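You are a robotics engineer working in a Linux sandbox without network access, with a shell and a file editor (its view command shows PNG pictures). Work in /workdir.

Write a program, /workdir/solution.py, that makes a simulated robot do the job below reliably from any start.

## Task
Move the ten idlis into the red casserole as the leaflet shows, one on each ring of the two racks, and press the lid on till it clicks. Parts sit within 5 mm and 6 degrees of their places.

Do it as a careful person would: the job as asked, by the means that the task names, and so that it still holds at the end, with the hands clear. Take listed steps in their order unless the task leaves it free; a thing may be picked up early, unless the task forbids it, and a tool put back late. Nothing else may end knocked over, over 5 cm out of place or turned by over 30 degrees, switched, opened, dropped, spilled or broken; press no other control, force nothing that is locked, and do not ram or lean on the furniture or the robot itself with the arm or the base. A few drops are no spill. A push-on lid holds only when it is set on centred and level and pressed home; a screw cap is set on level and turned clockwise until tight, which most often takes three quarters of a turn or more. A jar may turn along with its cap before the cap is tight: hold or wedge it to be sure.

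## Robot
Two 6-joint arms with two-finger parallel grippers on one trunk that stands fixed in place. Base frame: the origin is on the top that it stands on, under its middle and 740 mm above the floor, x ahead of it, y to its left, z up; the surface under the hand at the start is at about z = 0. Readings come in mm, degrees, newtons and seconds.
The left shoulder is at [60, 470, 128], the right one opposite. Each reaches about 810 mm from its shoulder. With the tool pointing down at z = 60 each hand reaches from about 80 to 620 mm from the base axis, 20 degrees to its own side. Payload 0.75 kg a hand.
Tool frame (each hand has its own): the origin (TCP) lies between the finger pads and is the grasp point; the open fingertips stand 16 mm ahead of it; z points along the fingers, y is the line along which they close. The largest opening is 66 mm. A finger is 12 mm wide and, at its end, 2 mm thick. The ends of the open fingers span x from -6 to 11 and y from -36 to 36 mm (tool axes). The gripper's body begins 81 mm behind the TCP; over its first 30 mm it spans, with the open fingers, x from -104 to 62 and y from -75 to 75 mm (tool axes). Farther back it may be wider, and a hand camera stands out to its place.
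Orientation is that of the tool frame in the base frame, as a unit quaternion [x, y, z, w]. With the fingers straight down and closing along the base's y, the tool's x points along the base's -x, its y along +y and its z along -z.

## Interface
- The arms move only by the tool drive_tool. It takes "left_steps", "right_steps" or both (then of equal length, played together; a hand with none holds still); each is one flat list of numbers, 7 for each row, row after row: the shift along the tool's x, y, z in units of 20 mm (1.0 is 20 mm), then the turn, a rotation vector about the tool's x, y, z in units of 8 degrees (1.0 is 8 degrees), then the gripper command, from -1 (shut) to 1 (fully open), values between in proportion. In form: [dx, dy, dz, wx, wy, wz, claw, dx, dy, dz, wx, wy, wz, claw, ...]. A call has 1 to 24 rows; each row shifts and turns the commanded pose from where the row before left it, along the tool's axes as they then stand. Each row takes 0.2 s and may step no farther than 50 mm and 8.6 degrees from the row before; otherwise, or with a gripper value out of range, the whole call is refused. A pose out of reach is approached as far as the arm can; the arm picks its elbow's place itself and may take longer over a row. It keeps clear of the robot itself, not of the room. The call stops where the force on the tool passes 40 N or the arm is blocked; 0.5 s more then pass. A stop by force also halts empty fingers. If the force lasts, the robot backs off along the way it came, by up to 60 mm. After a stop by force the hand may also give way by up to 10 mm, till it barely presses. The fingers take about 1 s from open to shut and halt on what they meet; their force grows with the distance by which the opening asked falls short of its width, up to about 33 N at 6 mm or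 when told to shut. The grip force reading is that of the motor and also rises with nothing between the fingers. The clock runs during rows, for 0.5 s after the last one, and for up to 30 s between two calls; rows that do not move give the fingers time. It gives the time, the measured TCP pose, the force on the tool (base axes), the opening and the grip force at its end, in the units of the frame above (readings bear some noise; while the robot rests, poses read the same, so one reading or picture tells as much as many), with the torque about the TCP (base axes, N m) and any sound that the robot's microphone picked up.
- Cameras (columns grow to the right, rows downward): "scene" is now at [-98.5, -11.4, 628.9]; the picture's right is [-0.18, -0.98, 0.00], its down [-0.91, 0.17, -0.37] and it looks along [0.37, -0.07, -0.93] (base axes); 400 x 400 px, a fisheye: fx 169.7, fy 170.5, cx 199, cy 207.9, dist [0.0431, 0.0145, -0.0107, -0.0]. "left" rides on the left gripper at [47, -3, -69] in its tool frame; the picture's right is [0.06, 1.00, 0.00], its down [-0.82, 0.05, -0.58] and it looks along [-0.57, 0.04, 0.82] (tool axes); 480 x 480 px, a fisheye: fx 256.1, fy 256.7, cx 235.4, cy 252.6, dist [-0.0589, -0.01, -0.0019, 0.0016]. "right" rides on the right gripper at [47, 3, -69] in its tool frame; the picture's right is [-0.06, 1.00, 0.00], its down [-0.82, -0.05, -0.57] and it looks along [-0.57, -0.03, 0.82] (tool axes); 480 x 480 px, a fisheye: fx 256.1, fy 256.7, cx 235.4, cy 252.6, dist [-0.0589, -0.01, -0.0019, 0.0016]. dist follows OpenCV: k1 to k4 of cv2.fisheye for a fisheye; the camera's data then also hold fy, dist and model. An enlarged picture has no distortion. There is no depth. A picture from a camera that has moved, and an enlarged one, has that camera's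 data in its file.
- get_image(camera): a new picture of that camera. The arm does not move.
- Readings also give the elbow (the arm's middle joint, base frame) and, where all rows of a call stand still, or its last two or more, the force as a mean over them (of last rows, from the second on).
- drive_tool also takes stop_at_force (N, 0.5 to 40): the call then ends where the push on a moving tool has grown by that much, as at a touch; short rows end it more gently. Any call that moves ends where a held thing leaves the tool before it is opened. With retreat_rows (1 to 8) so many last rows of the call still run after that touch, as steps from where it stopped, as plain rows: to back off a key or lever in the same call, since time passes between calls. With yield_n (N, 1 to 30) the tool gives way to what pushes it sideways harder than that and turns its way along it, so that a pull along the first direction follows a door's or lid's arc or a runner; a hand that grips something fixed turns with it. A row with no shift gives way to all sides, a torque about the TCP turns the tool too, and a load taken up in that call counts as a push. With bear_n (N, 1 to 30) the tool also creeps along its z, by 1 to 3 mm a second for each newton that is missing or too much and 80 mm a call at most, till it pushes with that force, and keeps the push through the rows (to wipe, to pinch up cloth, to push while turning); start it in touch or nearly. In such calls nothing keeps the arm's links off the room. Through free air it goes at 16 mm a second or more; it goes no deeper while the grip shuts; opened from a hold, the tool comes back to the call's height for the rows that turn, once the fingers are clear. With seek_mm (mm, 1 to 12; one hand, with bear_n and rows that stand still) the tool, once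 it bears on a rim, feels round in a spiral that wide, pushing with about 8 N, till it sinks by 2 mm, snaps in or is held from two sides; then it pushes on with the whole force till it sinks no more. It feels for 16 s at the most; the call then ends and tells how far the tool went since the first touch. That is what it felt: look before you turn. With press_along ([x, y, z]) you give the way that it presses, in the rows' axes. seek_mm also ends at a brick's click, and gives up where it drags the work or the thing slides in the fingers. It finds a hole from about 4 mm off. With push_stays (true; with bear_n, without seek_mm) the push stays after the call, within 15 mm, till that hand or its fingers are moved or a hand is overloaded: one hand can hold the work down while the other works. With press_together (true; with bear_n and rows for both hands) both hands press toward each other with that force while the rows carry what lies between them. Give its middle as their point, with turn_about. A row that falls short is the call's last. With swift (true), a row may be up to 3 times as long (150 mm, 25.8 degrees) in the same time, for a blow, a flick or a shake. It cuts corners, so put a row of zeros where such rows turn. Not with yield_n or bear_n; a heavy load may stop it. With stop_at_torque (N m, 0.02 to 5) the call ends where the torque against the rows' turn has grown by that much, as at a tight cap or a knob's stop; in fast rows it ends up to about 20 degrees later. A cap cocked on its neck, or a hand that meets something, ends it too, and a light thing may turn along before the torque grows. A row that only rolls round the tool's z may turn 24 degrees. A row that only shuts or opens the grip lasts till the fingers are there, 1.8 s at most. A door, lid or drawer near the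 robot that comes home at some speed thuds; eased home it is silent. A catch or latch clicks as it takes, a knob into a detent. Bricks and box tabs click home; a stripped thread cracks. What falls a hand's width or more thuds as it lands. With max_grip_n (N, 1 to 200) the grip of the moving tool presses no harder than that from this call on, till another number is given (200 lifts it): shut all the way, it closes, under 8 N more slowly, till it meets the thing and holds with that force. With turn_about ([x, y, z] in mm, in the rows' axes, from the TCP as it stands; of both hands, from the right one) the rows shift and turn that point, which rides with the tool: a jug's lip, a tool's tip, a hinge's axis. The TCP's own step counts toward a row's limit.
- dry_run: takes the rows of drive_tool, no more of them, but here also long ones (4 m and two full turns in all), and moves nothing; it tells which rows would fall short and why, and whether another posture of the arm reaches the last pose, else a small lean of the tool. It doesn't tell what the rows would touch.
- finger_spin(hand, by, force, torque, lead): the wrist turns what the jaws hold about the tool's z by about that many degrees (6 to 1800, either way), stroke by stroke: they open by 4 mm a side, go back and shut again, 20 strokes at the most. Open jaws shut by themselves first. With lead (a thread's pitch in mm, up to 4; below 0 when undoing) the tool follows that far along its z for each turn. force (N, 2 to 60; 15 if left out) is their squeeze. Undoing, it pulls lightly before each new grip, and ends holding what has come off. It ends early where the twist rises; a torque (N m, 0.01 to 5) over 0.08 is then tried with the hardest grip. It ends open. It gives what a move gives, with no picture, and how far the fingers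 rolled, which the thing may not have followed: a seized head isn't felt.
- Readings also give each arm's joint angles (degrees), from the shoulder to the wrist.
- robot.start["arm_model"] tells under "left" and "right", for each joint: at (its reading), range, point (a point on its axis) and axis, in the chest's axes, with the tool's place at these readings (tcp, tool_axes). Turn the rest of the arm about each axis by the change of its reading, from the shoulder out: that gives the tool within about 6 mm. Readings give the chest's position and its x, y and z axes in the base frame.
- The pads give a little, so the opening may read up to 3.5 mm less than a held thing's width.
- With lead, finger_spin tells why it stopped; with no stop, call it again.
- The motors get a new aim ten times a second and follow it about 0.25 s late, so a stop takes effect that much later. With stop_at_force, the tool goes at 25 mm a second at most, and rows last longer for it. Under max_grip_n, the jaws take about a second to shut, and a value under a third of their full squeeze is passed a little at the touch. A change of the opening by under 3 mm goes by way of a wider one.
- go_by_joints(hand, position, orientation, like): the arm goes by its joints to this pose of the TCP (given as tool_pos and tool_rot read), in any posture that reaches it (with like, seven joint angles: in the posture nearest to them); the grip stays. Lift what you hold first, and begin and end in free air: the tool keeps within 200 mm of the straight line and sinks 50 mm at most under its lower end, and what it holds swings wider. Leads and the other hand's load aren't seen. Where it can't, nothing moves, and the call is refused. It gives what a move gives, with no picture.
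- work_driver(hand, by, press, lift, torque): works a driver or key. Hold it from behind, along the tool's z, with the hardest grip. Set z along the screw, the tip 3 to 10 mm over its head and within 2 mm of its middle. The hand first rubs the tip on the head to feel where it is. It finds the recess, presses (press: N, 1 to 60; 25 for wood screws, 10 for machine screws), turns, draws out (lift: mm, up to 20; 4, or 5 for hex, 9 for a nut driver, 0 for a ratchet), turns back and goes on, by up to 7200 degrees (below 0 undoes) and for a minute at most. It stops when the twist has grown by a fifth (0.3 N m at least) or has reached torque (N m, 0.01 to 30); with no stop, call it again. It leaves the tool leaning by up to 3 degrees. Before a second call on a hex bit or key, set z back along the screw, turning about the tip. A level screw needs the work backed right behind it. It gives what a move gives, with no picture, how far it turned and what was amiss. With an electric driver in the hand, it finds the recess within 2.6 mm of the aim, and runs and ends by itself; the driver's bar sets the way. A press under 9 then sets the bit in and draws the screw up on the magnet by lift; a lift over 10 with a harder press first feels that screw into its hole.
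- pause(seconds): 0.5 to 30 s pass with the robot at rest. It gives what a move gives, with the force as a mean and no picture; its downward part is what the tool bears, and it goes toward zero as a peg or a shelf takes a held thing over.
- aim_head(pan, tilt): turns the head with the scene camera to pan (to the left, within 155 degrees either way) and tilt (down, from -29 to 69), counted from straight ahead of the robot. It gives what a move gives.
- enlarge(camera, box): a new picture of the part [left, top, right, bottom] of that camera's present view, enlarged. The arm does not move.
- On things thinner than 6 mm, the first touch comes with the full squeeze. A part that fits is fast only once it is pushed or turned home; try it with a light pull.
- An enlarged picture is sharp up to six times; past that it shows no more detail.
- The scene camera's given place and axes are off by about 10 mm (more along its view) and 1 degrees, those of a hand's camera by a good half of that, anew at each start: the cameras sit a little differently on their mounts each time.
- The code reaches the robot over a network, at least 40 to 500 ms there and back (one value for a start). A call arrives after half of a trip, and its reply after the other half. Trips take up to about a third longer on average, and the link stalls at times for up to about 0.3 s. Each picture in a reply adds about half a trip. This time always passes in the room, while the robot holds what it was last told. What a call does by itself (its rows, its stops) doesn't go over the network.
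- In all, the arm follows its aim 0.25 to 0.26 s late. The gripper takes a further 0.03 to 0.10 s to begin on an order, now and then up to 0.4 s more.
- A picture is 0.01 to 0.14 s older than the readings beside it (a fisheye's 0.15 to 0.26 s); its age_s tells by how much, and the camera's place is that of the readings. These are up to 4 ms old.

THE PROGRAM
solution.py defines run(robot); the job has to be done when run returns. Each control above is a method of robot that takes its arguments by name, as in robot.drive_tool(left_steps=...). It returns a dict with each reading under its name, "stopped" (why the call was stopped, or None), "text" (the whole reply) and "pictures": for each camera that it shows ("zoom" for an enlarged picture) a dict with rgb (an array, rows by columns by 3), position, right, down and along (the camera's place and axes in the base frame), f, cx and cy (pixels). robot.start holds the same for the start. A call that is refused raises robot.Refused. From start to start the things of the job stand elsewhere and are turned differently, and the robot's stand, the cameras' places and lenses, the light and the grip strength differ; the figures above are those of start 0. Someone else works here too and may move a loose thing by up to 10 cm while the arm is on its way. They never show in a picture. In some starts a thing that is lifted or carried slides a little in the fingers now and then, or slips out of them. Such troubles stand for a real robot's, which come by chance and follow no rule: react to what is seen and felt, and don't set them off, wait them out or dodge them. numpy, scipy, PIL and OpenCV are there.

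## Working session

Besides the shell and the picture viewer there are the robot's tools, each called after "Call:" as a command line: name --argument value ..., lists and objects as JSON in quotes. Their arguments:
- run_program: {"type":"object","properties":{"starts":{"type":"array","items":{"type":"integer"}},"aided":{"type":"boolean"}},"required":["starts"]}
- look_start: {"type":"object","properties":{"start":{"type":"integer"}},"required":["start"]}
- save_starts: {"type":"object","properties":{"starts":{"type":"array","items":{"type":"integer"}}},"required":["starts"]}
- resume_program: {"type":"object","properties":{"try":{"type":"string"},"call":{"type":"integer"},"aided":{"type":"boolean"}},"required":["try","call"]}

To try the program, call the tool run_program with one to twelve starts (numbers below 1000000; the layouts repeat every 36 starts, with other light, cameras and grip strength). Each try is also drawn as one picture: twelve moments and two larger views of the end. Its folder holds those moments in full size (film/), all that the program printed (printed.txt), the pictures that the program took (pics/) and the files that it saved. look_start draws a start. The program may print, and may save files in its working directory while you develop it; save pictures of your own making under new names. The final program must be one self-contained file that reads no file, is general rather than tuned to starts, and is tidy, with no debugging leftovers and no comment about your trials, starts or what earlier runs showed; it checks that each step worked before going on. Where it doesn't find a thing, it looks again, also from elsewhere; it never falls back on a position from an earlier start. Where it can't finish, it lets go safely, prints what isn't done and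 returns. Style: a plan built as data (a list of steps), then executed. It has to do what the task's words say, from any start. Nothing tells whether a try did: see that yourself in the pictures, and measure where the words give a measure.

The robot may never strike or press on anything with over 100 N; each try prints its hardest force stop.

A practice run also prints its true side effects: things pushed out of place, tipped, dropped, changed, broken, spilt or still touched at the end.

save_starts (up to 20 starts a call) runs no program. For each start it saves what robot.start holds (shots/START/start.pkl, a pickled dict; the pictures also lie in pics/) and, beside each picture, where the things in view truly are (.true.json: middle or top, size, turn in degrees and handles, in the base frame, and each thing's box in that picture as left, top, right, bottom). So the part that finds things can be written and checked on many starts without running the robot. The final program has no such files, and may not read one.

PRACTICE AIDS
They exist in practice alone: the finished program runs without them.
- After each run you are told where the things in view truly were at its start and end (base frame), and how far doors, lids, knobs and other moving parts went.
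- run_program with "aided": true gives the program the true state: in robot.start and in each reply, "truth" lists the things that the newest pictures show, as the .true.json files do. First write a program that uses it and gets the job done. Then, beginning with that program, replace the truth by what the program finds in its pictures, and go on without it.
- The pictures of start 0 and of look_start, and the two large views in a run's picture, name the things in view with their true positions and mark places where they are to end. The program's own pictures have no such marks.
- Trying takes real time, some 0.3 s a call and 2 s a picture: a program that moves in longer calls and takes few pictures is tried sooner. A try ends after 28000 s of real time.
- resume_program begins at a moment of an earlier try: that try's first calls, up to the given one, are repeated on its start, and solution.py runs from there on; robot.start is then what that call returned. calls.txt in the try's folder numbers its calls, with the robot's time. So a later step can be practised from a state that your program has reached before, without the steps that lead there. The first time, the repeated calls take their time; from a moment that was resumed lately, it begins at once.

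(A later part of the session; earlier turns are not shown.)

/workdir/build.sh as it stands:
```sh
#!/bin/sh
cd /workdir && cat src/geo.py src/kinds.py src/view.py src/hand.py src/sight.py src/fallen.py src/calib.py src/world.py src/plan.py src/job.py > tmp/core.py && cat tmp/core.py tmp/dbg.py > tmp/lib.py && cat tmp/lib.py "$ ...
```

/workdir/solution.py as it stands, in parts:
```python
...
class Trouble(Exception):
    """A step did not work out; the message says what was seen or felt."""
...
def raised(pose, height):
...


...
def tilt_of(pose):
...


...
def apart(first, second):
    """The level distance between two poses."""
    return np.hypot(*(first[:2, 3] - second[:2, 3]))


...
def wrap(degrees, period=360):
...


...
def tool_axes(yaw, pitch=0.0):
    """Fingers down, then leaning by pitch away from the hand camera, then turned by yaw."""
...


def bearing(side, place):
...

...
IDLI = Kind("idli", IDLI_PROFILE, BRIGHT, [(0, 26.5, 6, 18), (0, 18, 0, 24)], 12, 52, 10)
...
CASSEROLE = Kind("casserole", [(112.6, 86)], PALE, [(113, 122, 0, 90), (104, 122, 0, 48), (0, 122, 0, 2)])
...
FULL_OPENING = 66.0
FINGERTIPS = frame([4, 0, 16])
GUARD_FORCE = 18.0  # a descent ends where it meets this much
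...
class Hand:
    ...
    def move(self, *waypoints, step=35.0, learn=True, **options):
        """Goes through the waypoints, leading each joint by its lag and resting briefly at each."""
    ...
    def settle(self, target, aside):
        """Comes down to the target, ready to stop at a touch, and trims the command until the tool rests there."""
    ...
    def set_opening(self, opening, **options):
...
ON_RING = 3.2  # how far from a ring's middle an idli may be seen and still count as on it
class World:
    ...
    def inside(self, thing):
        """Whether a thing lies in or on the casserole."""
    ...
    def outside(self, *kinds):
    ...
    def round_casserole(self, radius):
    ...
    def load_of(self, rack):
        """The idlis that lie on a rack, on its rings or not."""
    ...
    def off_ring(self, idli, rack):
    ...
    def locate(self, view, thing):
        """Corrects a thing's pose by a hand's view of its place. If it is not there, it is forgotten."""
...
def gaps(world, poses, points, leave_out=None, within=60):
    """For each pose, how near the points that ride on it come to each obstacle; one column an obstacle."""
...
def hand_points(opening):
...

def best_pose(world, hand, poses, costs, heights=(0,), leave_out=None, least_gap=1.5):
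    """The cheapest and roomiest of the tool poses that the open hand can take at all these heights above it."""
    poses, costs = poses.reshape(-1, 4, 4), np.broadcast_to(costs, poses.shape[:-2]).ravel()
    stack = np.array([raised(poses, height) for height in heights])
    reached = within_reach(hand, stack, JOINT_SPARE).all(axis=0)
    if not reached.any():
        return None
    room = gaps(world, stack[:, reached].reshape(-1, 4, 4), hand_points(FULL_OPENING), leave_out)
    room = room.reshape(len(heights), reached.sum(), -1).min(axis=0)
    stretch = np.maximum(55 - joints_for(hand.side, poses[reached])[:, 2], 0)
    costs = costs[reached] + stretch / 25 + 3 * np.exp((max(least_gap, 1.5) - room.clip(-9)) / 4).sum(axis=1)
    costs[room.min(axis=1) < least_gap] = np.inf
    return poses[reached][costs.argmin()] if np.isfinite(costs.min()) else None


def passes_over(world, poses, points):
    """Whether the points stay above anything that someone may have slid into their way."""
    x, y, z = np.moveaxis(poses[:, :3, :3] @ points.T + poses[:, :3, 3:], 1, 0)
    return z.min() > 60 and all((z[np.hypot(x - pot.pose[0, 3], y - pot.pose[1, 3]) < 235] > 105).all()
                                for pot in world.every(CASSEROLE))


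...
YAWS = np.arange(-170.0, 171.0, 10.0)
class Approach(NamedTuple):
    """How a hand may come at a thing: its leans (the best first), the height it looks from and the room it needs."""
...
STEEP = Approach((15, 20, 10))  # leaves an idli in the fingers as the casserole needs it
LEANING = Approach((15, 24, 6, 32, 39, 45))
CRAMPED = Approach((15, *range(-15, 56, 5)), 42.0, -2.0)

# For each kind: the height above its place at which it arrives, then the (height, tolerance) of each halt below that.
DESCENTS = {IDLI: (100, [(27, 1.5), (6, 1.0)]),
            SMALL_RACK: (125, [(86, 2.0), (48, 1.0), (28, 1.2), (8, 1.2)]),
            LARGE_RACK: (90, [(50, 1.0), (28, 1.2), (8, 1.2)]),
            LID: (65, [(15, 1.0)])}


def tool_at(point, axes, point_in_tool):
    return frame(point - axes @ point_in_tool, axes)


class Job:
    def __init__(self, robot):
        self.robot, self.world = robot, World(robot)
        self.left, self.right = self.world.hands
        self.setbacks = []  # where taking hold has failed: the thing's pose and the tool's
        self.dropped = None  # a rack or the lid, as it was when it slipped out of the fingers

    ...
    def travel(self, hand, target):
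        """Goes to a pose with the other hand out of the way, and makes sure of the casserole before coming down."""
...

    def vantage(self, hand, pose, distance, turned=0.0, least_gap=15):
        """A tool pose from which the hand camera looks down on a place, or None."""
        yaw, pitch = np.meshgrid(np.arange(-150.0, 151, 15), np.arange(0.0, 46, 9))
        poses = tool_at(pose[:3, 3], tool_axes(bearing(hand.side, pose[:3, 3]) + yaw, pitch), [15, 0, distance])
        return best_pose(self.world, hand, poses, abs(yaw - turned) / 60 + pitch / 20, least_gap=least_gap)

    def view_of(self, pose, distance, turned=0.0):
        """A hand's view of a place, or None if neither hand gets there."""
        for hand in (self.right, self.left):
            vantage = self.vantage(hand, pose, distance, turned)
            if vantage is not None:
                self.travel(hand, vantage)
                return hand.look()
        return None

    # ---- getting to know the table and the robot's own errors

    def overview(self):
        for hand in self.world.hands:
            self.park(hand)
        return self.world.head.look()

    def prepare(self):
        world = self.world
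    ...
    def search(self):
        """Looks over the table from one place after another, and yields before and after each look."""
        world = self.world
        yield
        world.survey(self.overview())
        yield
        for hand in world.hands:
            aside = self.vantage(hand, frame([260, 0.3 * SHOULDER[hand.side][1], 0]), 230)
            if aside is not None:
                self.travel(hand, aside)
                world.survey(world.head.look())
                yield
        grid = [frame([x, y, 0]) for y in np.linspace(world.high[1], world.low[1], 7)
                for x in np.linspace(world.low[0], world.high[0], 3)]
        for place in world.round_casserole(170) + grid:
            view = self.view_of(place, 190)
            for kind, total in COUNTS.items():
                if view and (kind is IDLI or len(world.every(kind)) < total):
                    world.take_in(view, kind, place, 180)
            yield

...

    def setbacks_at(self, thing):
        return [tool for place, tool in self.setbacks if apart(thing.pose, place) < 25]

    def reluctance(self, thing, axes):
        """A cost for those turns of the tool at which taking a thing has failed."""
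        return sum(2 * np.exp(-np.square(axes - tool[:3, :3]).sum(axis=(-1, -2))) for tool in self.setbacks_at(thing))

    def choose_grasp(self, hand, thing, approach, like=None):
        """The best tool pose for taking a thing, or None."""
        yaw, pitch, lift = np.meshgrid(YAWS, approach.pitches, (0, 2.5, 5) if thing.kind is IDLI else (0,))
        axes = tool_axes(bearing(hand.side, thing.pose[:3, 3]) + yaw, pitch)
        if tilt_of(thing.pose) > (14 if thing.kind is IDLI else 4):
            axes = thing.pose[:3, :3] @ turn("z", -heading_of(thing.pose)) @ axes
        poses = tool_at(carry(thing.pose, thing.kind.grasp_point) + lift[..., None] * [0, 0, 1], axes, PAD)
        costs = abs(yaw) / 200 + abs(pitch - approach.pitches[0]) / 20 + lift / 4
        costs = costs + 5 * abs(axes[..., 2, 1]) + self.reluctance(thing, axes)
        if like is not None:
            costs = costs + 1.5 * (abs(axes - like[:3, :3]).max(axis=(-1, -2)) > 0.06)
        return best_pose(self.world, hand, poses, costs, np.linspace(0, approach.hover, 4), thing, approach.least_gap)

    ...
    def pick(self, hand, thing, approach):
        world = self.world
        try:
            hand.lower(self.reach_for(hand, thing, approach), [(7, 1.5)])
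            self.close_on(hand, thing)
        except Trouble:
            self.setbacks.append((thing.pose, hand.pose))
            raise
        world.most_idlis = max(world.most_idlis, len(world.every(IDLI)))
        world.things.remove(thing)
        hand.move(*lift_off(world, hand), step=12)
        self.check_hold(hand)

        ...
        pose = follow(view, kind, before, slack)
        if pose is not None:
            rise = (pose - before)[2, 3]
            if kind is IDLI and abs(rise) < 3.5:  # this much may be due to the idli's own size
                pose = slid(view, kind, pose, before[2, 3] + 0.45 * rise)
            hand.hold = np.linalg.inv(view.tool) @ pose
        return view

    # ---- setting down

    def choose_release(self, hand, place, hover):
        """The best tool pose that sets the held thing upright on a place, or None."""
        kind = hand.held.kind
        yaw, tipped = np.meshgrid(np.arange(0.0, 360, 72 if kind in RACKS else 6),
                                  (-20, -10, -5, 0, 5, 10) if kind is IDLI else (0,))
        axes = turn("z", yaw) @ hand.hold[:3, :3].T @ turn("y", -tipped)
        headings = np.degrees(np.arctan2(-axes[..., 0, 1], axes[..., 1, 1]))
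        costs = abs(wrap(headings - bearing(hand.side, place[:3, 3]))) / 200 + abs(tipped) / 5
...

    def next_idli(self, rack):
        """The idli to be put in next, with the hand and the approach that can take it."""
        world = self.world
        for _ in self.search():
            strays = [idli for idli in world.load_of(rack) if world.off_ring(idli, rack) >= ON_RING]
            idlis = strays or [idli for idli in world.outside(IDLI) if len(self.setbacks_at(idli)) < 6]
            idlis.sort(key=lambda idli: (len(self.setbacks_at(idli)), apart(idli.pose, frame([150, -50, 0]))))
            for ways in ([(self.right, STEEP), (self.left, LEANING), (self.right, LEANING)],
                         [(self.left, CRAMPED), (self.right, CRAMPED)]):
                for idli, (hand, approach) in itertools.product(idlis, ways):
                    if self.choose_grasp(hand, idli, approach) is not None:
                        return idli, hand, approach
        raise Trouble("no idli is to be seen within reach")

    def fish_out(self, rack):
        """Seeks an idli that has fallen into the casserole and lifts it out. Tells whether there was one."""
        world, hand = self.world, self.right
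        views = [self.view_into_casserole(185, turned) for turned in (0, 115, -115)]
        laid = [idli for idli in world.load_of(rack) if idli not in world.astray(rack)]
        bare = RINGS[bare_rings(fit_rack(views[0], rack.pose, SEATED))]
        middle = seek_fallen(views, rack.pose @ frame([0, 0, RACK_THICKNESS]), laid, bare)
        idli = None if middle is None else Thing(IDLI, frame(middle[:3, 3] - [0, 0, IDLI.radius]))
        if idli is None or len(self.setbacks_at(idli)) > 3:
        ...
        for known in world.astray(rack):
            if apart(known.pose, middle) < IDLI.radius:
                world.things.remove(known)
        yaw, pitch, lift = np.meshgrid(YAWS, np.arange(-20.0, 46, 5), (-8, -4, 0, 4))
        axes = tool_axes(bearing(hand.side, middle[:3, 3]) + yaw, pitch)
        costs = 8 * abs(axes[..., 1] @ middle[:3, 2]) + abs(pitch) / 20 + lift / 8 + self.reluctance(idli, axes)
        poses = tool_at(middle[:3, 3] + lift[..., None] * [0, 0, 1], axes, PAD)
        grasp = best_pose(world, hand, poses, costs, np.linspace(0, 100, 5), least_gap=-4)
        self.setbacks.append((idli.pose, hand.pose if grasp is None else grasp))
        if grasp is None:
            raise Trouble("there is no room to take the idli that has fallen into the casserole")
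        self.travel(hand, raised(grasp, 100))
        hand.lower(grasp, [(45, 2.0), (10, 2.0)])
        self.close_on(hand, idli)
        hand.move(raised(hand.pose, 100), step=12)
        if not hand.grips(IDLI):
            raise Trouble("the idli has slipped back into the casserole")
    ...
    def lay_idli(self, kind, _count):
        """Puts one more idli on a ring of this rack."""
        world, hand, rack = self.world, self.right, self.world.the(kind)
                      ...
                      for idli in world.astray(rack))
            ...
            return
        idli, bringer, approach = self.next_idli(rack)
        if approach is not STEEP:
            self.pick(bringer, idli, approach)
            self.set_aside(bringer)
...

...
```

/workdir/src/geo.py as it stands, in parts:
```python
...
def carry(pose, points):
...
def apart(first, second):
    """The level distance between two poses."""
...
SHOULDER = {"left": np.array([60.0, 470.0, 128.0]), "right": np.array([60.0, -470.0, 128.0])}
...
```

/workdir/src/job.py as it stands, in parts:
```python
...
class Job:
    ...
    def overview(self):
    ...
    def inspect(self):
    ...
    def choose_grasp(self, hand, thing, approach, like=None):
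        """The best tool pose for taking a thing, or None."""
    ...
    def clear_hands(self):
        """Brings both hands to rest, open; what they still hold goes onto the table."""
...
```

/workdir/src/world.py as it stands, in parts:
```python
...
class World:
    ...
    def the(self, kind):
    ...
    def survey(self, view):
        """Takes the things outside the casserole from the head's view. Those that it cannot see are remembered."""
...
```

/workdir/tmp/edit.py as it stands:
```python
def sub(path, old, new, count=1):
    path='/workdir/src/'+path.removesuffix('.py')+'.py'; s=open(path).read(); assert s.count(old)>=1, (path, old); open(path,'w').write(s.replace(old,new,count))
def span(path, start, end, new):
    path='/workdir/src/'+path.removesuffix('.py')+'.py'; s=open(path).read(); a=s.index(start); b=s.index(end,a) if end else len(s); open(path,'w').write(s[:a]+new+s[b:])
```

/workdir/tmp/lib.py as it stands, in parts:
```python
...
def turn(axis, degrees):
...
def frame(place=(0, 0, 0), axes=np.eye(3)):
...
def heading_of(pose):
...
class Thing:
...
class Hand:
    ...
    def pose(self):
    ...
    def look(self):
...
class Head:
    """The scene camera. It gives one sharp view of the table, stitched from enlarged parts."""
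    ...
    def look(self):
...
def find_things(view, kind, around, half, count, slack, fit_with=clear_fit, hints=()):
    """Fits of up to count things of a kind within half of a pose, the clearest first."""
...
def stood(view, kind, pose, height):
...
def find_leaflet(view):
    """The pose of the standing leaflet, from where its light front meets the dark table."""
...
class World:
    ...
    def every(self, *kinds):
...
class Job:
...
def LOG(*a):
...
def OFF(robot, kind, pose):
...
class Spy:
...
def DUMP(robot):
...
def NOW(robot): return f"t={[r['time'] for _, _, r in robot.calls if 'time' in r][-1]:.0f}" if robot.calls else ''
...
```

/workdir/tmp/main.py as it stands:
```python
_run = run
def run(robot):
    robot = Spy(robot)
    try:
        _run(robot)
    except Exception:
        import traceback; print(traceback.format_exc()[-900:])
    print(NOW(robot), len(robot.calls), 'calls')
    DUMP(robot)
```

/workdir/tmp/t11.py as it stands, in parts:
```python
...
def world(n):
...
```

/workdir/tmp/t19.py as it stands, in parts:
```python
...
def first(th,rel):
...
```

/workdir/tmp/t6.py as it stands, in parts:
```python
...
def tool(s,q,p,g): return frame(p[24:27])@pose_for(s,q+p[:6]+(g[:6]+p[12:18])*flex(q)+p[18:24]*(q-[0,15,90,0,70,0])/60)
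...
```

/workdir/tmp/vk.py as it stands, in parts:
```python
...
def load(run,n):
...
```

View /workdir/tmp/a.png

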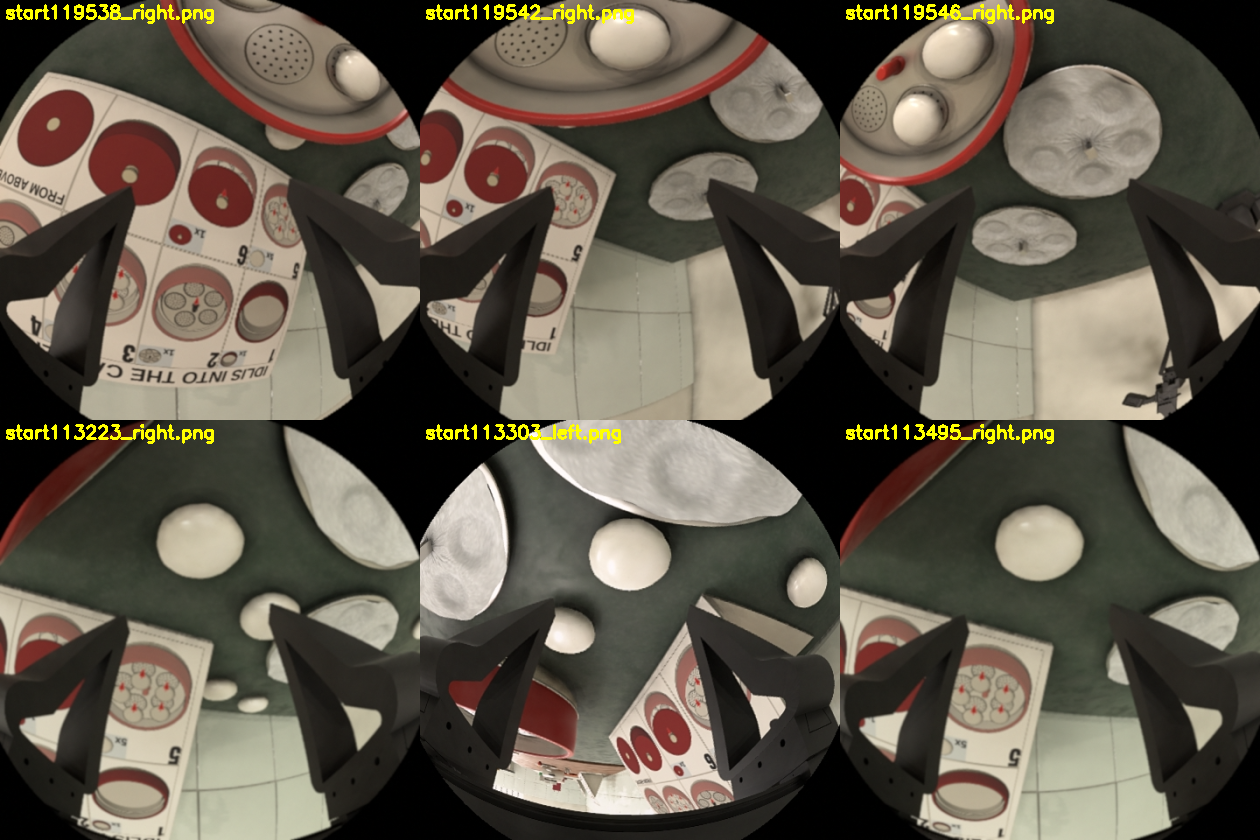

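```bash
cd /workdir && ls shots | tr '\n' ' '; cat tmp/t10.py | head -40; python - <<'EOF'
import json,glob
for s in (11,5):
    for f in glob.glob(f'/workdir/shots/{s}/pics/*scene*.true.json'):
        j=json.load(open(f)); 
        for t in (j if isinstance(j,list) else j.get('things',j)):
            if 'idli' not in t['name']: print(s,t)
EOF
```

```text
0 1 10 11 12 13 14 15 16 17 18 19 2 20 21 22 23 24 25 26 27 28 29 3 30 31 32 33 34 35 4 5 6 7 8 9 from replay import *
import json, time
os.makedirs('rp',exist_ok=True); os.chdir('rp')
S=load('/workdir/tmp/lib.py'); np=S.np
S.LOG=lambda *a:None; S.OFF=lambda *a:''
class Rob:
    Refused=Refused
    def __init__(s,n): s.start=pickle.load(open(f'/workdir/shots/{n}/start.pkl','rb'))
trail=[]
def move(self,*w,**k):
    for a,b in zip((self.reading,*w),w):
        p=S.sweep(self.side,a,b); j=S.joints_for(self.side,p)
        if not S.within_reach(self,p).all(): trail.append(('reach',self.side,b[:3,3].round(),j[~S.within_reach(self,p)][0].round()))
    self.reading=w[-1]
S.Hand.move=move
S.Hand.start_afresh=lambda self,r:(setattr(self,'reading',r),setattr(self,'in_step',True))
def so(self,o,**k): self.opening=o; self.width=o or 50
S.Hand.set_opening=so; S.Hand.grips=lambda s,k:True
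class V: pass
def look(self): v=V(); v.tool=self.pose; return v
S.Hand.look=look
S.Hand.press=lambda s,f:s.sounds.append('snap')
S.World.locate=lambda s,v,t:None; S.World.look_into=lambda s,v:None; S.World.casserole_moved=lambda s:False
S.World.survey=lambda s,v:None; S.Head.look=lambda s:None; S.World.take_in=lambda *a:[]
S.follow=lambda v,k,p,s:p; S.slid=lambda v,k,p,h:p; S.World.follow_rack=lambda *a:list(range(5)); S.Hand.back_off=lambda s,h:setattr(s,'reading',S.raised(s.reading,h))
S.fit_rack=lambda v,p,s,r=0:S.Fit(p,None,1,1); S.bare_rings=lambda f:list(range(5))
pick=S.Job.pick
def pk(self,hand,thing,p):
    pick(self,hand,thing,p); hand.width=thing.kind.grasp_width; picks.append(f'{hand.side[0]}{S.tilt_of(hand.pose):.0f}')
S.Job.pick=pk
lg=S.Job.let_go
def letgo(self,hand,h):
    t=lg(self,hand,h); t.pose=S.raised(t.pose,-1.5); return t
S.Job.let_go=letgo
for n in map(int,sys.argv[1:]):
    t0=time.time(); job=S.Job(Rob(n)); w=job.world; picks=[]; trail.clear()
    w.calibrated=True
    for t in json.load(open(f'/workdir/shots/{n}/pics/000_scene.true.json'))['things']:
        k=[k for k in S.COUNTS if k.name in t['name']]
        if k: w.things.append(S.Thing(k[0],S.frame([*t['centre'][:2],t['foot_top_z'][0]],S.turn('z',t['yaw'] if k[0] in S.RACKS else 0))))
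11 {'name': 'red casserole', 'centre': [350.0, -150.0, 45.0], 'size': [244.0, 244.0, 90.0], 'yaw': -90.0, 'tilt': 0, 'foot_top_z': [0.0, 90.0], 'box': [196, 200, 254, 256]}
11 {'name': 'small rack', 'centre': [238.0, -397.0, 16.0], 'size': [202.0, 201.0, 31.0], 'yaw': -91.0, 'tilt': 0, 'foot_top_z': [0.0, 31.0], 'box': [257, 230, 301, 274]}
11 {'name': 'large rack', 'centre': [633.0, -516.0, 16.0], 'size': [220.0, 219.0, 31.0], 'yaw': -4.0, 'tilt': 0, 'foot_top_z': [0.0, 31.0], 'box': [258, 179, 291, 204]}
11 {'name': 'red lid', 'centre': [312.0, -665.0, 27.0], 'size': [244.0, 244.0, 54.0], 'yaw': -96.0, 'tilt': 0, 'foot_top_z': [0.0, 54.0], 'box': [297, 213, 337, 255]}
11 {'name': 'muslin-lined steamer plate', 'centre': [315.0, 105.0, 17.0], 'size': [194.0, 194.0, 34.0], 'yaw': -90.0, 'tilt': 0, 'foot_top_z': [0.0, 34.0], 'box': [143, 222, 189, 262]}
11 {'name': 'muslin-lined steamer plate', 'centre': [505.0, 235.0, 17.0], 'size': [194.0, 194.0, 34.0], 'yaw': -90.0, 'tilt': 0, 'foot_top_z': [0.0, 34.0], 'box': [125, 194, 162, 225]}
5 {'name': 'red casserole', 'centre': [365.0, -154.0, 45.0], 'size': [244.0, 244.0, 90.0], 'yaw': -92.0, 'tilt': 0, 'foot_top_z': [0.0, 90.0], 'box': [212, 144, 270, 199]}
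5 {'name': 'small rack', 'centre': [335.0, -406.0, 16.0], 'size': [202.0, 201.0, 31.0], 'yaw': -89.0, 'tilt': 0, 'foot_top_z': [0.0, 31.0], 'box': [268, 169, 307, 207]}
5 {'name': 'large rack', 'centre': [593.0, -534.0, 16.0], 'size': [220.0, 219.0, 31.0], 'yaw': 74.0, 'tilt': 0, 'foot_top_z': [0.0, 31.0], 'box': [280, 137, 316, 168]}
5 {'name': 'red lid', 'centre': [261.0, -676.0, 27.0], 'size': [244.0, 244.0, 54.0], 'yaw': -76.0, 'tilt': 0, 'foot_top_z': [0.0, 54.0], 'box': [316, 182, 352, 228]}
5 {'name': 'muslin-lined steamer plate', 'centre': [315.0, 105.0, 17.0], 'size': [194.0, 194.0, 34.0], 'yaw': -90.0, 'tilt': 0, 'foot_top_z': [0.0, 34.0], 'box': [159, 165, 204, 202]}
5 {'name': 'muslin-lined steamer plate', 'centre': [505.0, 235.0, 17.0], 'size': [194.0, 194.0, 34.0], 'yaw': -90.0, 'tilt': 0, 'foot_top_z': [0.0, 34.0], 'box': [142, 138, 181, 167]}
```

```bash
cd /workdir && sed -n '40,60p' tmp/t10.py; ls shots/11 shots/11/pics; grep -l leaflet shots/*/pics/*.true.json | cut -d/ -f2 | sort -un | tr '\n' ' '; python - <<'EOF'
import json,glob
for s in range(36):
    L={}
    for f in glob.glob(f'/workdir/shots/{s}/pics/*.true.json'):
        for t in json.load(open(f))['things']:
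            if 'leaflet' in t['name'] or 'casserole' in t['name']: L[t['name']]=(t['centre'],t['yaw'],t['size'])
    print(s,L.get('leaflet'),L.get('red casserole')[0])
EOF
```

```text
        if k: w.things.append(S.Thing(k[0],S.frame([*t['centre'][:2],t['foot_top_z'][0]],S.turn('z',t['yaw'] if k[0] in S.RACKS else 0))))
        elif 'leaflet' in t['name']: w.leaflet=S.frame([*t['centre'][:2],0],S.turn('z',S.wrap(t['yaw']+90,180)))
    if w.leaflet is None:
        for side in ('left','right'):
            for t in json.load(open(f'/workdir/shots/{n}/pics/000_{side}.true.json'))['things']:
                if 'leaflet' in t['name']: w.leaflet=S.frame([*t['centre'][:2],0],S.turn('z',S.wrap(t['yaw']+90,180)))
    if w.leaflet is None:
        picks.append('est')
        v=S.View(job.robot.start['pictures']['scene']); w.leaflet=S.find_leaflet(v)
    pl=[t.pose[:2,3] for t in w.things]; w.low[1]=np.min([w.low,*pl],0)[1]; w.high=np.max([w.high,*pl],0)
    for h in w.hands: h.start_afresh(h.rest)
    cnt=len(w.every(S.IDLI)); fails=0
    while S.undone(w) and fails<3:
        st=S.undone(w)[0]
        if st.action is S.Job.lay_idli and not w.outside(S.IDLI): print('   out of idlis'); break
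        try: st.action(job,*st.details)
        except S.Trouble as e:
            print('  ',st.title,e,[t.pose[:3,3] for t in w.outside(S.IDLI)][:2]); fails+=2
            for h in w.hands:
                if h.held: print('     held at',h.pose[:3,3].round(),S.joints_for(h.side,h.pose).round()); h.held=None; h.reading=h.rest
    print(n,cnt,w.leaflet is not None,' '.join(picks),len(S.undone(w)),f'{time.time()-t0:.0f}s',trail[:2],flush=True)
shots/11:
pics
start.pkl

shots/11/pics:
000_left.json
000_left.png
000_left.true.json
000_right.json
000_right.png
000_right.true.json
000_scene.json
000_scene.png
000_scene.true.json
4 13 22 27 32 0 None [307.0, -172.0, 45.0]
1 None [399.0, -145.0, 45.0]
2 None [350.0, -150.0, 45.0]
3 None [317.0, -154.0, 45.0]
4 ([648.0, -149.0, 133.0], -89.0, [420.0, 193.0, 265.0]) [327.0, -87.0, 45.0]
5 None [365.0, -154.0, 45.0]
6 None [225.0, -152.0, 45.0]
7 None [403.0, -148.0, 45.0]
8 None [399.0, -146.0, 45.0]
9 None [239.0, -97.0, 45.0]
10 None [343.0, -113.0, 45.0]
11 None [350.0, -150.0, 45.0]
12 None [396.0, -145.0, 45.0]
13 ([616.0, -61.0, 133.0], -94.0, [420.0, 193.0, 265.0]) [350.0, -50.0, 45.0]
14 None [350.0, -150.0, 45.0]
15 None [366.0, -139.0, 45.0]
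16 None [336.0, -153.0, 45.0]
17 None [350.0, -50.0, 45.0]
18 None [362.0, -159.0, 45.0]
19 None [346.0, -59.0, 45.0]
20 None [261.0, -152.0, 45.0]
21 None [346.0, -101.0, 45.0]
22 ([652.0, -220.0, 133.0], -94.0, [420.0, 193.0, 265.0]) [366.0, -145.0, 45.0]
23 None [379.0, -38.0, 45.0]
24 None [350.0, -150.0, 45.0]
25 None [372.0, -140.0, 45.0]
26 None [350.0, -150.0, 45.0]
27 ([672.0, -141.0, 133.0], -89.0, [420.0, 193.0, 265.0]) [350.0, -150.0, 45.0]
28 None [363.0, -43.0, 45.0]
29 None [374.0, -150.0, 45.0]
30 None [376.0, -151.0, 45.0]
31 None [368.0, -40.0, 45.0]
32 ([644.0, -149.0, 133.0], -89.0, [420.0, 193.0, 265.0]) [375.0, -139.0, 45.0]
33 None [350.0, -150.0, 45.0]
34 None [350.0, -150.0, 45.0]
35 None [357.0, -100.0, 45.0]
```

```bash
cd /workdir && ./build.sh tmp/main.py && cp old/final_a.py solution.py && cat > tmp/lay.py <<'EOF'
from replay import *
import json, time
os.makedirs('/workdir/tmp/rp',exist_ok=True); os.chdir('/workdir/tmp/rp')
S=load('/workdir/tmp/lib.py'); np=S.np
S.LOG=lambda *a:None; S.OFF=lambda *a:''
class Rob:
    Refused=Refused
    def __init__(s,n): s.start=pickle.load(open(f'/workdir/shots/{n}/start.pkl','rb'))
LEAF=pickle.load(open('/workdir/tmp/leaf.pkl','rb')) if os.path.exists('/workdir/tmp/leaf.pkl') else {}
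def layout(n):
    job=S.Job(Rob(n)); w=job.world; w.calibrated=True
    for t in json.load(open(f'/workdir/shots/{n}/pics/000_scene.true.json'))['things']:
        k=[k for k in S.COUNTS if k.name in t['name']]
        if k: w.things.append(S.Thing(k[0],S.frame([*t['centre'][:2],t['foot_top_z'][0]],S.turn('z',t['yaw'] if k[0] in S.RACKS else 0))))
    w.leaflet=LEAF.get(n)
    pl=[t.pose[:2,3] for t in w.things]; w.low[1]=np.min([w.low,*pl],0)[1]; w.high=np.max([w.high,*pl],0)
    for h in w.hands: h.reading=h.command=h.rest; h.in_step=True
    return job
EOF
cat > tmp/t40.py <<'EOF'
from lay import *
import glob, cv2
# leaflet poses from the first stitched overview of earlier runs, corrected by the casserole's true place
class Z:
    def __init__(s,run): s.f=sorted(glob.glob(run+'/pics/00[5-9]_zoom.json'))[:4]
    def enlarge(s,**k):
        f=s.f.pop(0); j=json.load(open(f)); j['rgb']=cv2.imread(f[:-4]+'png')[...,::-1]; return {'pictures':{'zoom':j}}
out={}
for run in sorted(glob.glob('/workdir/runs/0[23]*_start*'))[::-1]:
    n=int(run.split('start')[1])%36
    if n in out: continue
    z=Z(run)
    if len(z.f)<4: continue
    v=S.Head(z).look(); L=S.find_leaflet(v); job=layout(n)
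    fits=S.find_things(v,S.IDLI,S.TABLE,S.TABLE_HALF,10,S.ROUGH); P=np.array([S.stood(v,S.IDLI,f.pose,0)[:2,3] for f in fits])
    T=np.array([t.pose[:2,3] for t in job.world.every(S.IDLI) if t.pose[2,3]<2])
    d=np.array([P[np.linalg.norm(P-t,axis=1).argmin()]-t for t in T]); ok=np.linalg.norm(d,axis=1)<40
    wt=1/(np.linalg.norm(T-[550,-100],axis=1)+50)**3*ok; off=(d*wt[:,None]).sum(0)/wt.sum()
    L[:2,3]-=off; out[n]=L; print(n,L[:2,3],round(S.heading_of(L)),end=' | ',flush=True)
pickle.dump(out,open('/workdir/tmp/leaf.pkl','wb')); print(len(out))
EOF
cd tmp && time python t40.py
```

```text
11 [ 676.5 -106.3] 2 | 10 [600.3 -56.5] 0 | 9 [ 677.5 -108.5] 2 | 8 [675.6 -89.7] 0 | 7 [ 672.7 -132.2] 0 | 6 [ 658.8 -121.3] 2 | 5 [ 677.  -135.5] 0 | 4 [ 657.1 -153.4] 0 | 3 [ 657.9 -136.1] -2 | 2 [ 633.6 -126.2] -4 | 1 [ 660.2 -156.9] 2 | 0 [ 671.6 -155.1] -2 | 27 [ 670.8 -142.9] 0 | 26 [ 636.5 -102.3] -4 | 25 [ 668.3 -128.4] 0 | 23 [665.6  -9.9] 0 | 35 [635.4 -59.9] -4 | 34 [ 660.4 -119.5] 2 | 33 [ 668.8 -159.9] 2 | 32 [ 647. -150.] 2 | 31 [673.7 -25. ] 0 | 30 [ 630.4 -176.4] 2 | 29 [ 652.3 -155.5] 6 | 28 [665.4 -42.9] -2 | 13 [628.2 -63.1] -4 | 12 [ 674.8 -124.5] 2 | 17 [660.  -31.8] -2 | 24 [ 671.6 -126.3] 0 | 22 [ 661.4 -228.2] -4 | 21 [669.4 -50.2] 4 | 20 [ 670.5 -127.7] 0 | 19 [672.2 -27.6] 0 | 18 [ 653.3 -141.4] 0 | 16 [ 670.5 -144.2] -2 | 15 [ 651.8 -141.3] 4 | 14 [ 607.8 -214.9] -2 | 36
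real	0m24.105s
user	0m25.972s
sys	0m0.574s
```

```bash
cd /workdir/tmp && cat > t41.py <<'EOF'
from lay import *
rng=np.random.default_rng(0)
def free(w,t,pose):
    for o in w.things:
        if o is not t and S.apart(o.pose,pose)<o.kind.radius+t.kind.radius+3: return False
    x,y,_=abs(S.carry(np.linalg.inv(w.leaflet),pose[:3,3]))
    if np.hypot(max(x-96.5,0),max(y-210,0))<t.kind.radius+3: return False
    if np.hypot(*pose[:2,3])<52+t.kind.radius+3: return False
    return all(np.hypot(*(pose[:2,3]-s[:2]))>110+t.kind.radius for s in S.SHOULDER.values()) and 40<pose[0,3]<740
def ladder(job,idli):
    w=job.world; keep=w.things; w.things=[t for t in keep if t.kind is not S.IDLI or t is idli]
    try:
        for i,(h,a) in enumerate([(job.right,S.STEEP),(job.left,S.LEANING),(job.right,S.LEANING),(job.left,S.CRAMPED),(job.right,S.CRAMPED)]):
            if job.choose_grasp(h,idli,a) is not None: return i
        return 9
    finally: w.things=keep
if __name__=='__main__':
    cases=[]; nc=ni=0
    from collections import Counter
    C=Counter(); I=Counter()
    for n in range(36):
        job=layout(n); w=job.world; pot=w.the(S.CASSEROLE); home=pot.pose
        for k in range(8):
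            for _ in range(200):
                p=S.frame(rng.uniform(50,100)*S.turn('z',rng.uniform(0,360))[:,0])@home
                if free(w,pot,p): break
            else: continue
            pot.pose=p; worst=0
            for idli in w.every(S.IDLI):
                if S.apart(idli.pose,p)<215:
                    r=ladder(job,idli); worst=max(worst,r)
                    if r==9: cases.append((n,p[:2,3].copy(),idli.pose[:3,3].copy())); print('pot',n,p[:2,3],idli.pose[:2,3],round(S.apart(idli.pose,p)-149),flush=True)
            C[worst]+=1; pot.pose=home
        for idli in w.every(S.IDLI):
            if idli.pose[2,3]>2: continue
            h=idli.pose
            for _ in range(200):
                p=S.frame(rng.uniform(50,100)*S.turn('z',rng.uniform(0,360))[:,0])@h
                if free(w,idli,p): break
            else: continue
            idli.pose=p; r=ladder(job,idli); I[r]+=1
            if r==9: cases.append((n,home[:2,3].copy(),p[:3,3].copy())); print('idli',n,home[:2,3],p[:2,3],round(S.apart(p,home)-149),flush=True)
            idli.pose=h
    print(C,I); pickle.dump(cases,open('/workdir/tmp/cases.pkl','wb'))
EOF
time timeout 570 python t41.py
```

```text
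idli 1 [ 399. -145.] [722.   87.2] 249
pot 11 [ 401.7 -119.5] [527. -27.] 7
pot 11 [ 384.6 -111.6] [527. -27.] 17
idli 13 [350. -50.] [734.7 172.7] 295
idli 14 [ 350. -150.] [713.7  90.1] 287
pot 27 [ 393.6 -183.6] [521. -98.] 5
idli 35 [ 357. -100.] [736.6 188.9] 328
Counter({0: 174, 1: 88, 3: 12, 4: 4, 9: 3}) Counter({1: 213, 0: 58, 3: 7, 9: 4, 4: 1})
real	0m23.431s
user	0m22.166s
sys	0m1.450s
```

```bash
cd /workdir/tmp && cat > e42.py <<'EOF'
from edit import *
# ---- best_pose with a given opening
span('plan', 'def best_pose(', '    poses, costs = poses.reshape', '''def best_pose(world, hand, poses, costs, heights=(0,), leave_out=None, least_gap=1.5, opening=FULL_OPENING):
    """The cheapest and roomiest of the tool poses that the hand can take at all these heights above it."""
''')
sub('plan', 'reshape(-1, 4, 4), hand_points(FULL_OPENING), leave_out)', 'reshape(-1, 4, 4), hand_points(opening), leave_out)')
sub('plan', 'def passes_over(', '''def screened(world, eyes, place):
    """For each eye, by how many mm the casserole's wall juts into its sight of an idli at a place beside it."""
    crossings = place[:3, 3] + (eyes - place[:3, 3]) * 90 / eyes[..., 2:]
    return sum((CASSEROLE.radius + IDLI.radius + 20 - apart(frame(crossings), pot.pose)).clip(0)
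               for pot in world.every(CASSEROLE) if apart(place, pot.pose) > CASSEROLE.radius)


def way_out(world, hand, idli):
    """The roomiest short shift of an idli toward a shoulder, or None if something is in each way."""
    ways = turn("z", bearing(hand.side, idli.pose[:3, 3]) + np.arange(110.0, 251, 10))[..., 0]
    paths = frame(ways[:, None] * np.linspace(0, 60, 5)[:, None])
    room = gaps(world, (paths @ idli.pose).reshape(-1, 4, 4), IDLI.hull, idli)[:, 1:].min(axis=1).reshape(-1, 5)
    merits = room.clip(None, 25).sum(axis=1) - abs(np.arange(len(ways)) - len(ways) // 2)
    best = merits.argmax()
    return paths[best, -1] if room[best].min() > min(room[best, 0], 0) - 2 else None


def passes_over(''')
sub('geo', '''    return np.hypot(*(first[:2, 3] - second[:2, 3]))''', '''    return np.linalg.norm((first - second)[..., :2, 3], axis=-1)''')

# ---- job
sub('job', '''CRAMPED = Approach((15, *range(-15, 56, 5)), 42.0, -2.0)
''', '''CRAMPED = Approach((15, *range(-15, 56, 5)), 42.0, -2.0)
DRAGGING = Approach((20, *range(-30, 66, 5)), 45.0)  # with the shut fingertips on top, where they cannot get round

# The ways to fetch an idli, from the handiest to the last resort.
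WAYS = [[("right", STEEP), ("left", LEANING), ("right", LEANING)],
        [("left", CRAMPED), ("right", CRAMPED)],
        [("left", DRAGGING), ("right", DRAGGING)]]
''')
sub('job', '''def tool_at(point''', '''class Setback(NamedTuple):
    """Where and how taking hold has failed."""
    place: np.ndarray
    tool: np.ndarray
    way: tuple = ()


def tool_at(point''')
sub('job', "        self.setbacks = []  # where taking hold has failed: the thing's pose and the tool's\n", "        self.setbacks = []\n")
span('job', '    def vantage(', '    # ---- getting to know', '''    def vantage(self, hand, pose, distance, turned=0.0, least_gap=15):
        """A tool pose from which the hand camera looks down on a place, or None."""
        yaw, pitch = np.meshgrid(np.arange(-150.0, 151, 15), np.arange(0.0, 46, 9))
        poses = tool_at(pose[:3, 3], tool_axes(bearing(hand.side, pose[:3, 3]) + yaw, pitch), [15, 0, distance])
        costs = abs(yaw - turned) / 60 + pitch / 20 + screened(self.world, (poses @ hand.mount)[..., :3, 3], pose) / 10
        return best_pose(self.world, hand, poses, costs, least_gap=least_gap)

    def view_of(self, pose, distance, turned=0.0, hands=None):
        """A view of a place from the first of the hands that gets there, or None."""
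        for hand in hands or (self.right, self.left):
            vantage = self.vantage(hand, pose, distance, turned)
            if vantage is not None:
                self.travel(hand, vantage)
                return hand.look()
        return None

''')
sub('job', '''        for place in world.round_casserole(170) + grid:
            view = self.view_of(place, 190)
''', '''        beside = [(place, [hand]) for hand in (self.right, self.left) for place in world.round_casserole(170)]
        for place, hands in beside + [(place, None) for place in grid]:
            view = self.view_of(place, 190, hands=hands)
''')
span('job', '    def setbacks_at(', '    def choose_grasp(', '''    def setbacks_at(self, thing):
        return [setback for setback in self.setbacks if apart(thing.pose, setback.place) < 25]

    def reluctance(self, thing, axes):
        """A cost for those turns of the tool at which taking a thing has failed."""
        return sum(2 * np.exp(-np.square(axes - setback.tool[:3, :3]).sum(axis=(-1, -2)))
                   for setback in self.setbacks_at(thing))

''')
sub('job', "self.setbacks.append((thing.pose, hand.pose))", "self.setbacks.append(Setback(thing.pose, hand.pose, (hand.side, approach)))")
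sub('job', "self.setbacks.append((idli.pose, hand.pose if grasp is None else grasp))", "self.setbacks.append(Setback(idli.pose, hand.pose if grasp is None else grasp))")
sub('job', '''    # ---- setting down
''', '''    def choose_drag(self, hand, idli):
        """The first and the last tool pose for dragging an idli into the open, or None."""
        shift = None if self.world.inside(idli) else way_out(self.world, hand, idli)
        if shift is None:
            return None
        yaw, pitch = np.meshgrid(YAWS, DRAGGING.pitches)
        axes = tool_axes(bearing(hand.side, idli.pose[:3, 3]) + yaw, pitch)
        poses = tool_at(carry(idli.pose, 2 * IDLI.grasp_point), axes, FINGERTIPS[:3, 3])
        clear = gaps(self.world, (shift @ poses).reshape(-1, 4, 4), hand_points(0), idli).min(axis=1) > 4
        costs = abs(yaw) / 200 + abs(pitch - DRAGGING.pitches[0]) / 20 + np.where(clear, 0, np.inf).reshape(yaw.shape)
        top = best_pose(self.world, hand, poses, costs, np.linspace(0, DRAGGING.hover, 3), idli, opening=0)
        return None if top is None else (top, shift @ top)

    def drag_out(self, hand, idli):
        """Lays the shut fingertips lightly on an idli and draws it to where there is room to take it."""
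        world = self.world
        self.setbacks.append(Setback(idli.pose, hand.pose, (hand.side, DRAGGING)))
        top, end = self.choose_drag(hand, idli)
        hand.set_opening(0)
        self.travel(hand, raised(top, DRAGGING.hover))
        before = idli.pose
        world.locate(hand.look(), idli)
        if apart(idli.pose, before) > 12:
            raise Trouble("the idli does not stay where it is seen")
        top, end = frame((idli.pose - before)[:3, 3]) @ [top, end]
        hand.settle(raised(top, 10), 2.5)
        hand.move(raised(top, -5), raised(end, -5), step=5, learn=False, stop_at_force=GUARD_FORCE)
        hand.move(raised(end, 70))
        hand.set_opening(FULL_OPENING)
        idli.pose = frame((end - top)[:3, 3]) @ idli.pose
        world.locate(hand.look(), idli)

    # ---- setting down
''')
span('job', '    def next_idli(', '    def fish_out(', '''    def next_idli(self, rack):
        """The idli to be fetched next, with the hand and the approach for it. What has failed is tried last."""
        world = self.world
        for _ in self.search():
            strays = [idli for idli in world.load_of(rack) if world.off_ring(idli, rack) >= ON_RING]
            idlis = sorted(strays or world.outside(IDLI),
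                           key=lambda idli: (len(self.setbacks_at(idli)), apart(idli.pose, frame([150, -50, 0]))))
            for failures, ways in itertools.product(range(3), WAYS):
                for idli, (side, approach) in itertools.product(idlis, ways):
                    hand = getattr(self, side)
                    if [setback.way for setback in self.setbacks_at(idli)].count((side, approach)) != failures:
                        continue
                    way = self.choose_drag(hand, idli) if approach is DRAGGING else self.choose_grasp(hand, idli, approach)
                    if way is not None:
                        return idli, hand, approach
        raise Trouble("no idli is to be seen within reach")

''')
sub('job', '''        if approach is not STEEP:
            self.pick(bringer''', '''        if approach is DRAGGING:
            return self.drag_out(bringer, idli)
        if approach is not STEEP:
            self.pick(bringer''')
EOF
python e42.py && cd .. && ./build.sh tmp/main.py && cp old/final_a.py solution.py && cd tmp && cat > t42.py <<'EOF'
from lay import *
cases=[(11,np.array([396,-109]),np.array([527,-27,0]))]+pickle.load(open('/workdir/tmp/cases.pkl','rb'))
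for n,pot,p in cases:
    job=layout(n); w=job.world; w.the(S.CASSEROLE).pose=S.frame([*pot,0])
    idli=S.Thing(S.IDLI,S.frame(p)); w.things=[t for t in w.things if t.kind is not S.IDLI]+[idli]
    for h in w.hands:
        r=job.choose_drag(h,idli)
        if r is None: print(n,p,h.side,None,S.way_out(w,h,idli) is not None); continue
        top,end=r; there=S.Thing(S.IDLI,S.frame((end-top)[:3,3])@idli.pose)
        w.things.remove(idli)
        print(n,p,h.side,'tilt',round(S.tilt_of(top)),'yaw',round(S.wrap(S.heading_of(top)-S.bearing(h.side,p))),(end-top)[:2,3],S.gaps(w,top[None],S.hand_points(0)).min(),[job.choose_grasp(h,there,a) is not None for a in (S.LEANING,S.CRAMPED)])
        w.things.append(idli)
    for h in w.hands:
        for pl in w.round_casserole(170)[:3]:
            v=job.vantage(h,pl,190)
            if v is not None and n==11 and pot[0]==396: print('   ',h.side,pl[:2,3],(v@h.mount)[:3,3],S.screened(w,(v@h.mount)[:3,3],idli.pose))
EOF
python t42.py
```

```text
11 [527 -27   0] left tilt 45 yaw -30 [-13.7  58.4] 13.860916137695312 [True, True]
11 [527 -27   0] right None True
    left [ 566. -109.] [524.4  91.9 159.7] 0.0
    left [493.5  30.3] [414.7 107.4 235.4] 8.661526151418087
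    right [ 566. -109.] [ 539.1 -253.1  215.7] 31.910576944453055
    right [ 493.5 -248.3] [ 463.1 -260.6  258.8] 59.708892530309924
    right [493.5  30.3] [315.2  20.3 190.1] 59.664444490230736
1 [722.   87.2   0. ] left tilt 60 yaw -10 [-30.  52.] 15.03847599029541 [True, True]
1 [722.   87.2   0. ] right None True
11 [527. -27.   0.] left tilt 40 yaw -30 [-13.7  58.4] 14.372970581054688 [True, True]
11 [527. -27.   0.] right None True
11 [527. -27.   0.] left tilt 40 yaw -30 [-13.7  58.4] 16.95918967510749 [True, True]
11 [527. -27.   0.] right None True
13 [734.7 172.7   0. ] left tilt 60 yaw -20 [-26.5  53.8] 13.86248943836813 [True, True]
13 [734.7 172.7   0. ] right None True
14 [713.7  90.1   0. ] left tilt 55 yaw 0 [-51.9  30.1] 23.295534133911133 [True, True]
14 [713.7  90.1   0. ] right None True
27 [521. -98.   0.] left tilt 60 yaw -20 [-9.5 59.3] 13.940128326416016 [True, True]
27 [521. -98.   0.] right None True
35 [736.6 188.9   0. ] left tilt 55 yaw -20 [-55.4  23. ] 18.81463623046875 [True, True]
35 [736.6 188.9   0. ] right None True
```

```bash
cd /workdir && python - <<'EOF'
import sys; sys.path.insert(0,'tmp')
from edit import *
sub('job', 'DRAGGING = Approach((20, *range(-30, 66, 5)), 45.0)', 'DRAGGING = Approach((20, *range(15, 66, 5)), 45.0)')
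sub('job', '''        hand.move(raised(end, 70))
''', '''        LOG("   dragged", (hand.pose - end)[:3, 3], tilt_of(end))
        hand.move(raised(end, 70))
''')
sub('job', '''        idli.pose = frame((end - top)[:3, 3]) @ idli.pose
        world.locate(hand.look(), idli)
''', '''        idli.pose = frame((end - top)[:3, 3]) @ idli.pose
        world.locate(hand.look(), idli)
        LOG("DRAG", (idli.pose - before)[:3, 3], (end - top)[:3, 3], OFF(self.robot, IDLI, idli.pose))
''')
EOF
cat > tmp/m12.py <<'EOF'
# development only: practises the drag
def run(robot):
    robot = Spy(robot); job = Job(robot); w = job.world
    def attempt(f, *a):
        try: f(*a); return True
        except (Trouble, robot.Refused) as e:
            print('trouble', e); LOG('TROUBLE', e)
            job.clear_hands()
            if w.calibrated: w.survey(job.overview())
    try:
        for _ in range(3):
            if attempt(job.prepare): break
        job.inspect()
        for i, _ in enumerate(job.search()):
            LOG('search', i, len(w.every(IDLI)))
            if len(w.every(IDLI)) >= 10 or i > 16: break
        todo = sorted([t for t in w.every(IDLI) if t.pose[2, 3] < 3], key=lambda t: -apart(t.pose, frame(SHOULDER['left'])))
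        todo = [t.pose for t in todo if job.choose_drag(job.left, t) is not None][:3]
        for p in todo:
            t = min(w.every(IDLI), key=lambda t: apart(t.pose, p))
            LOG('GO', t.pose[:3, 3]); attempt(job.drag_out, job.left, t)
        job.clear_hands()
    except Exception:
        import traceback; print(traceback.format_exc()[-900:])
    print(NOW(robot), len(robot.calls), 'calls')
    print('\n'.join(l for l in _lines if any(k in l for k in ('GO', 'DRAG', 'dragged', 'search', 'ODD'))))
    DUMP(robot)
EOF
./build.sh tmp/m12.py
```

```text
(no output)
```

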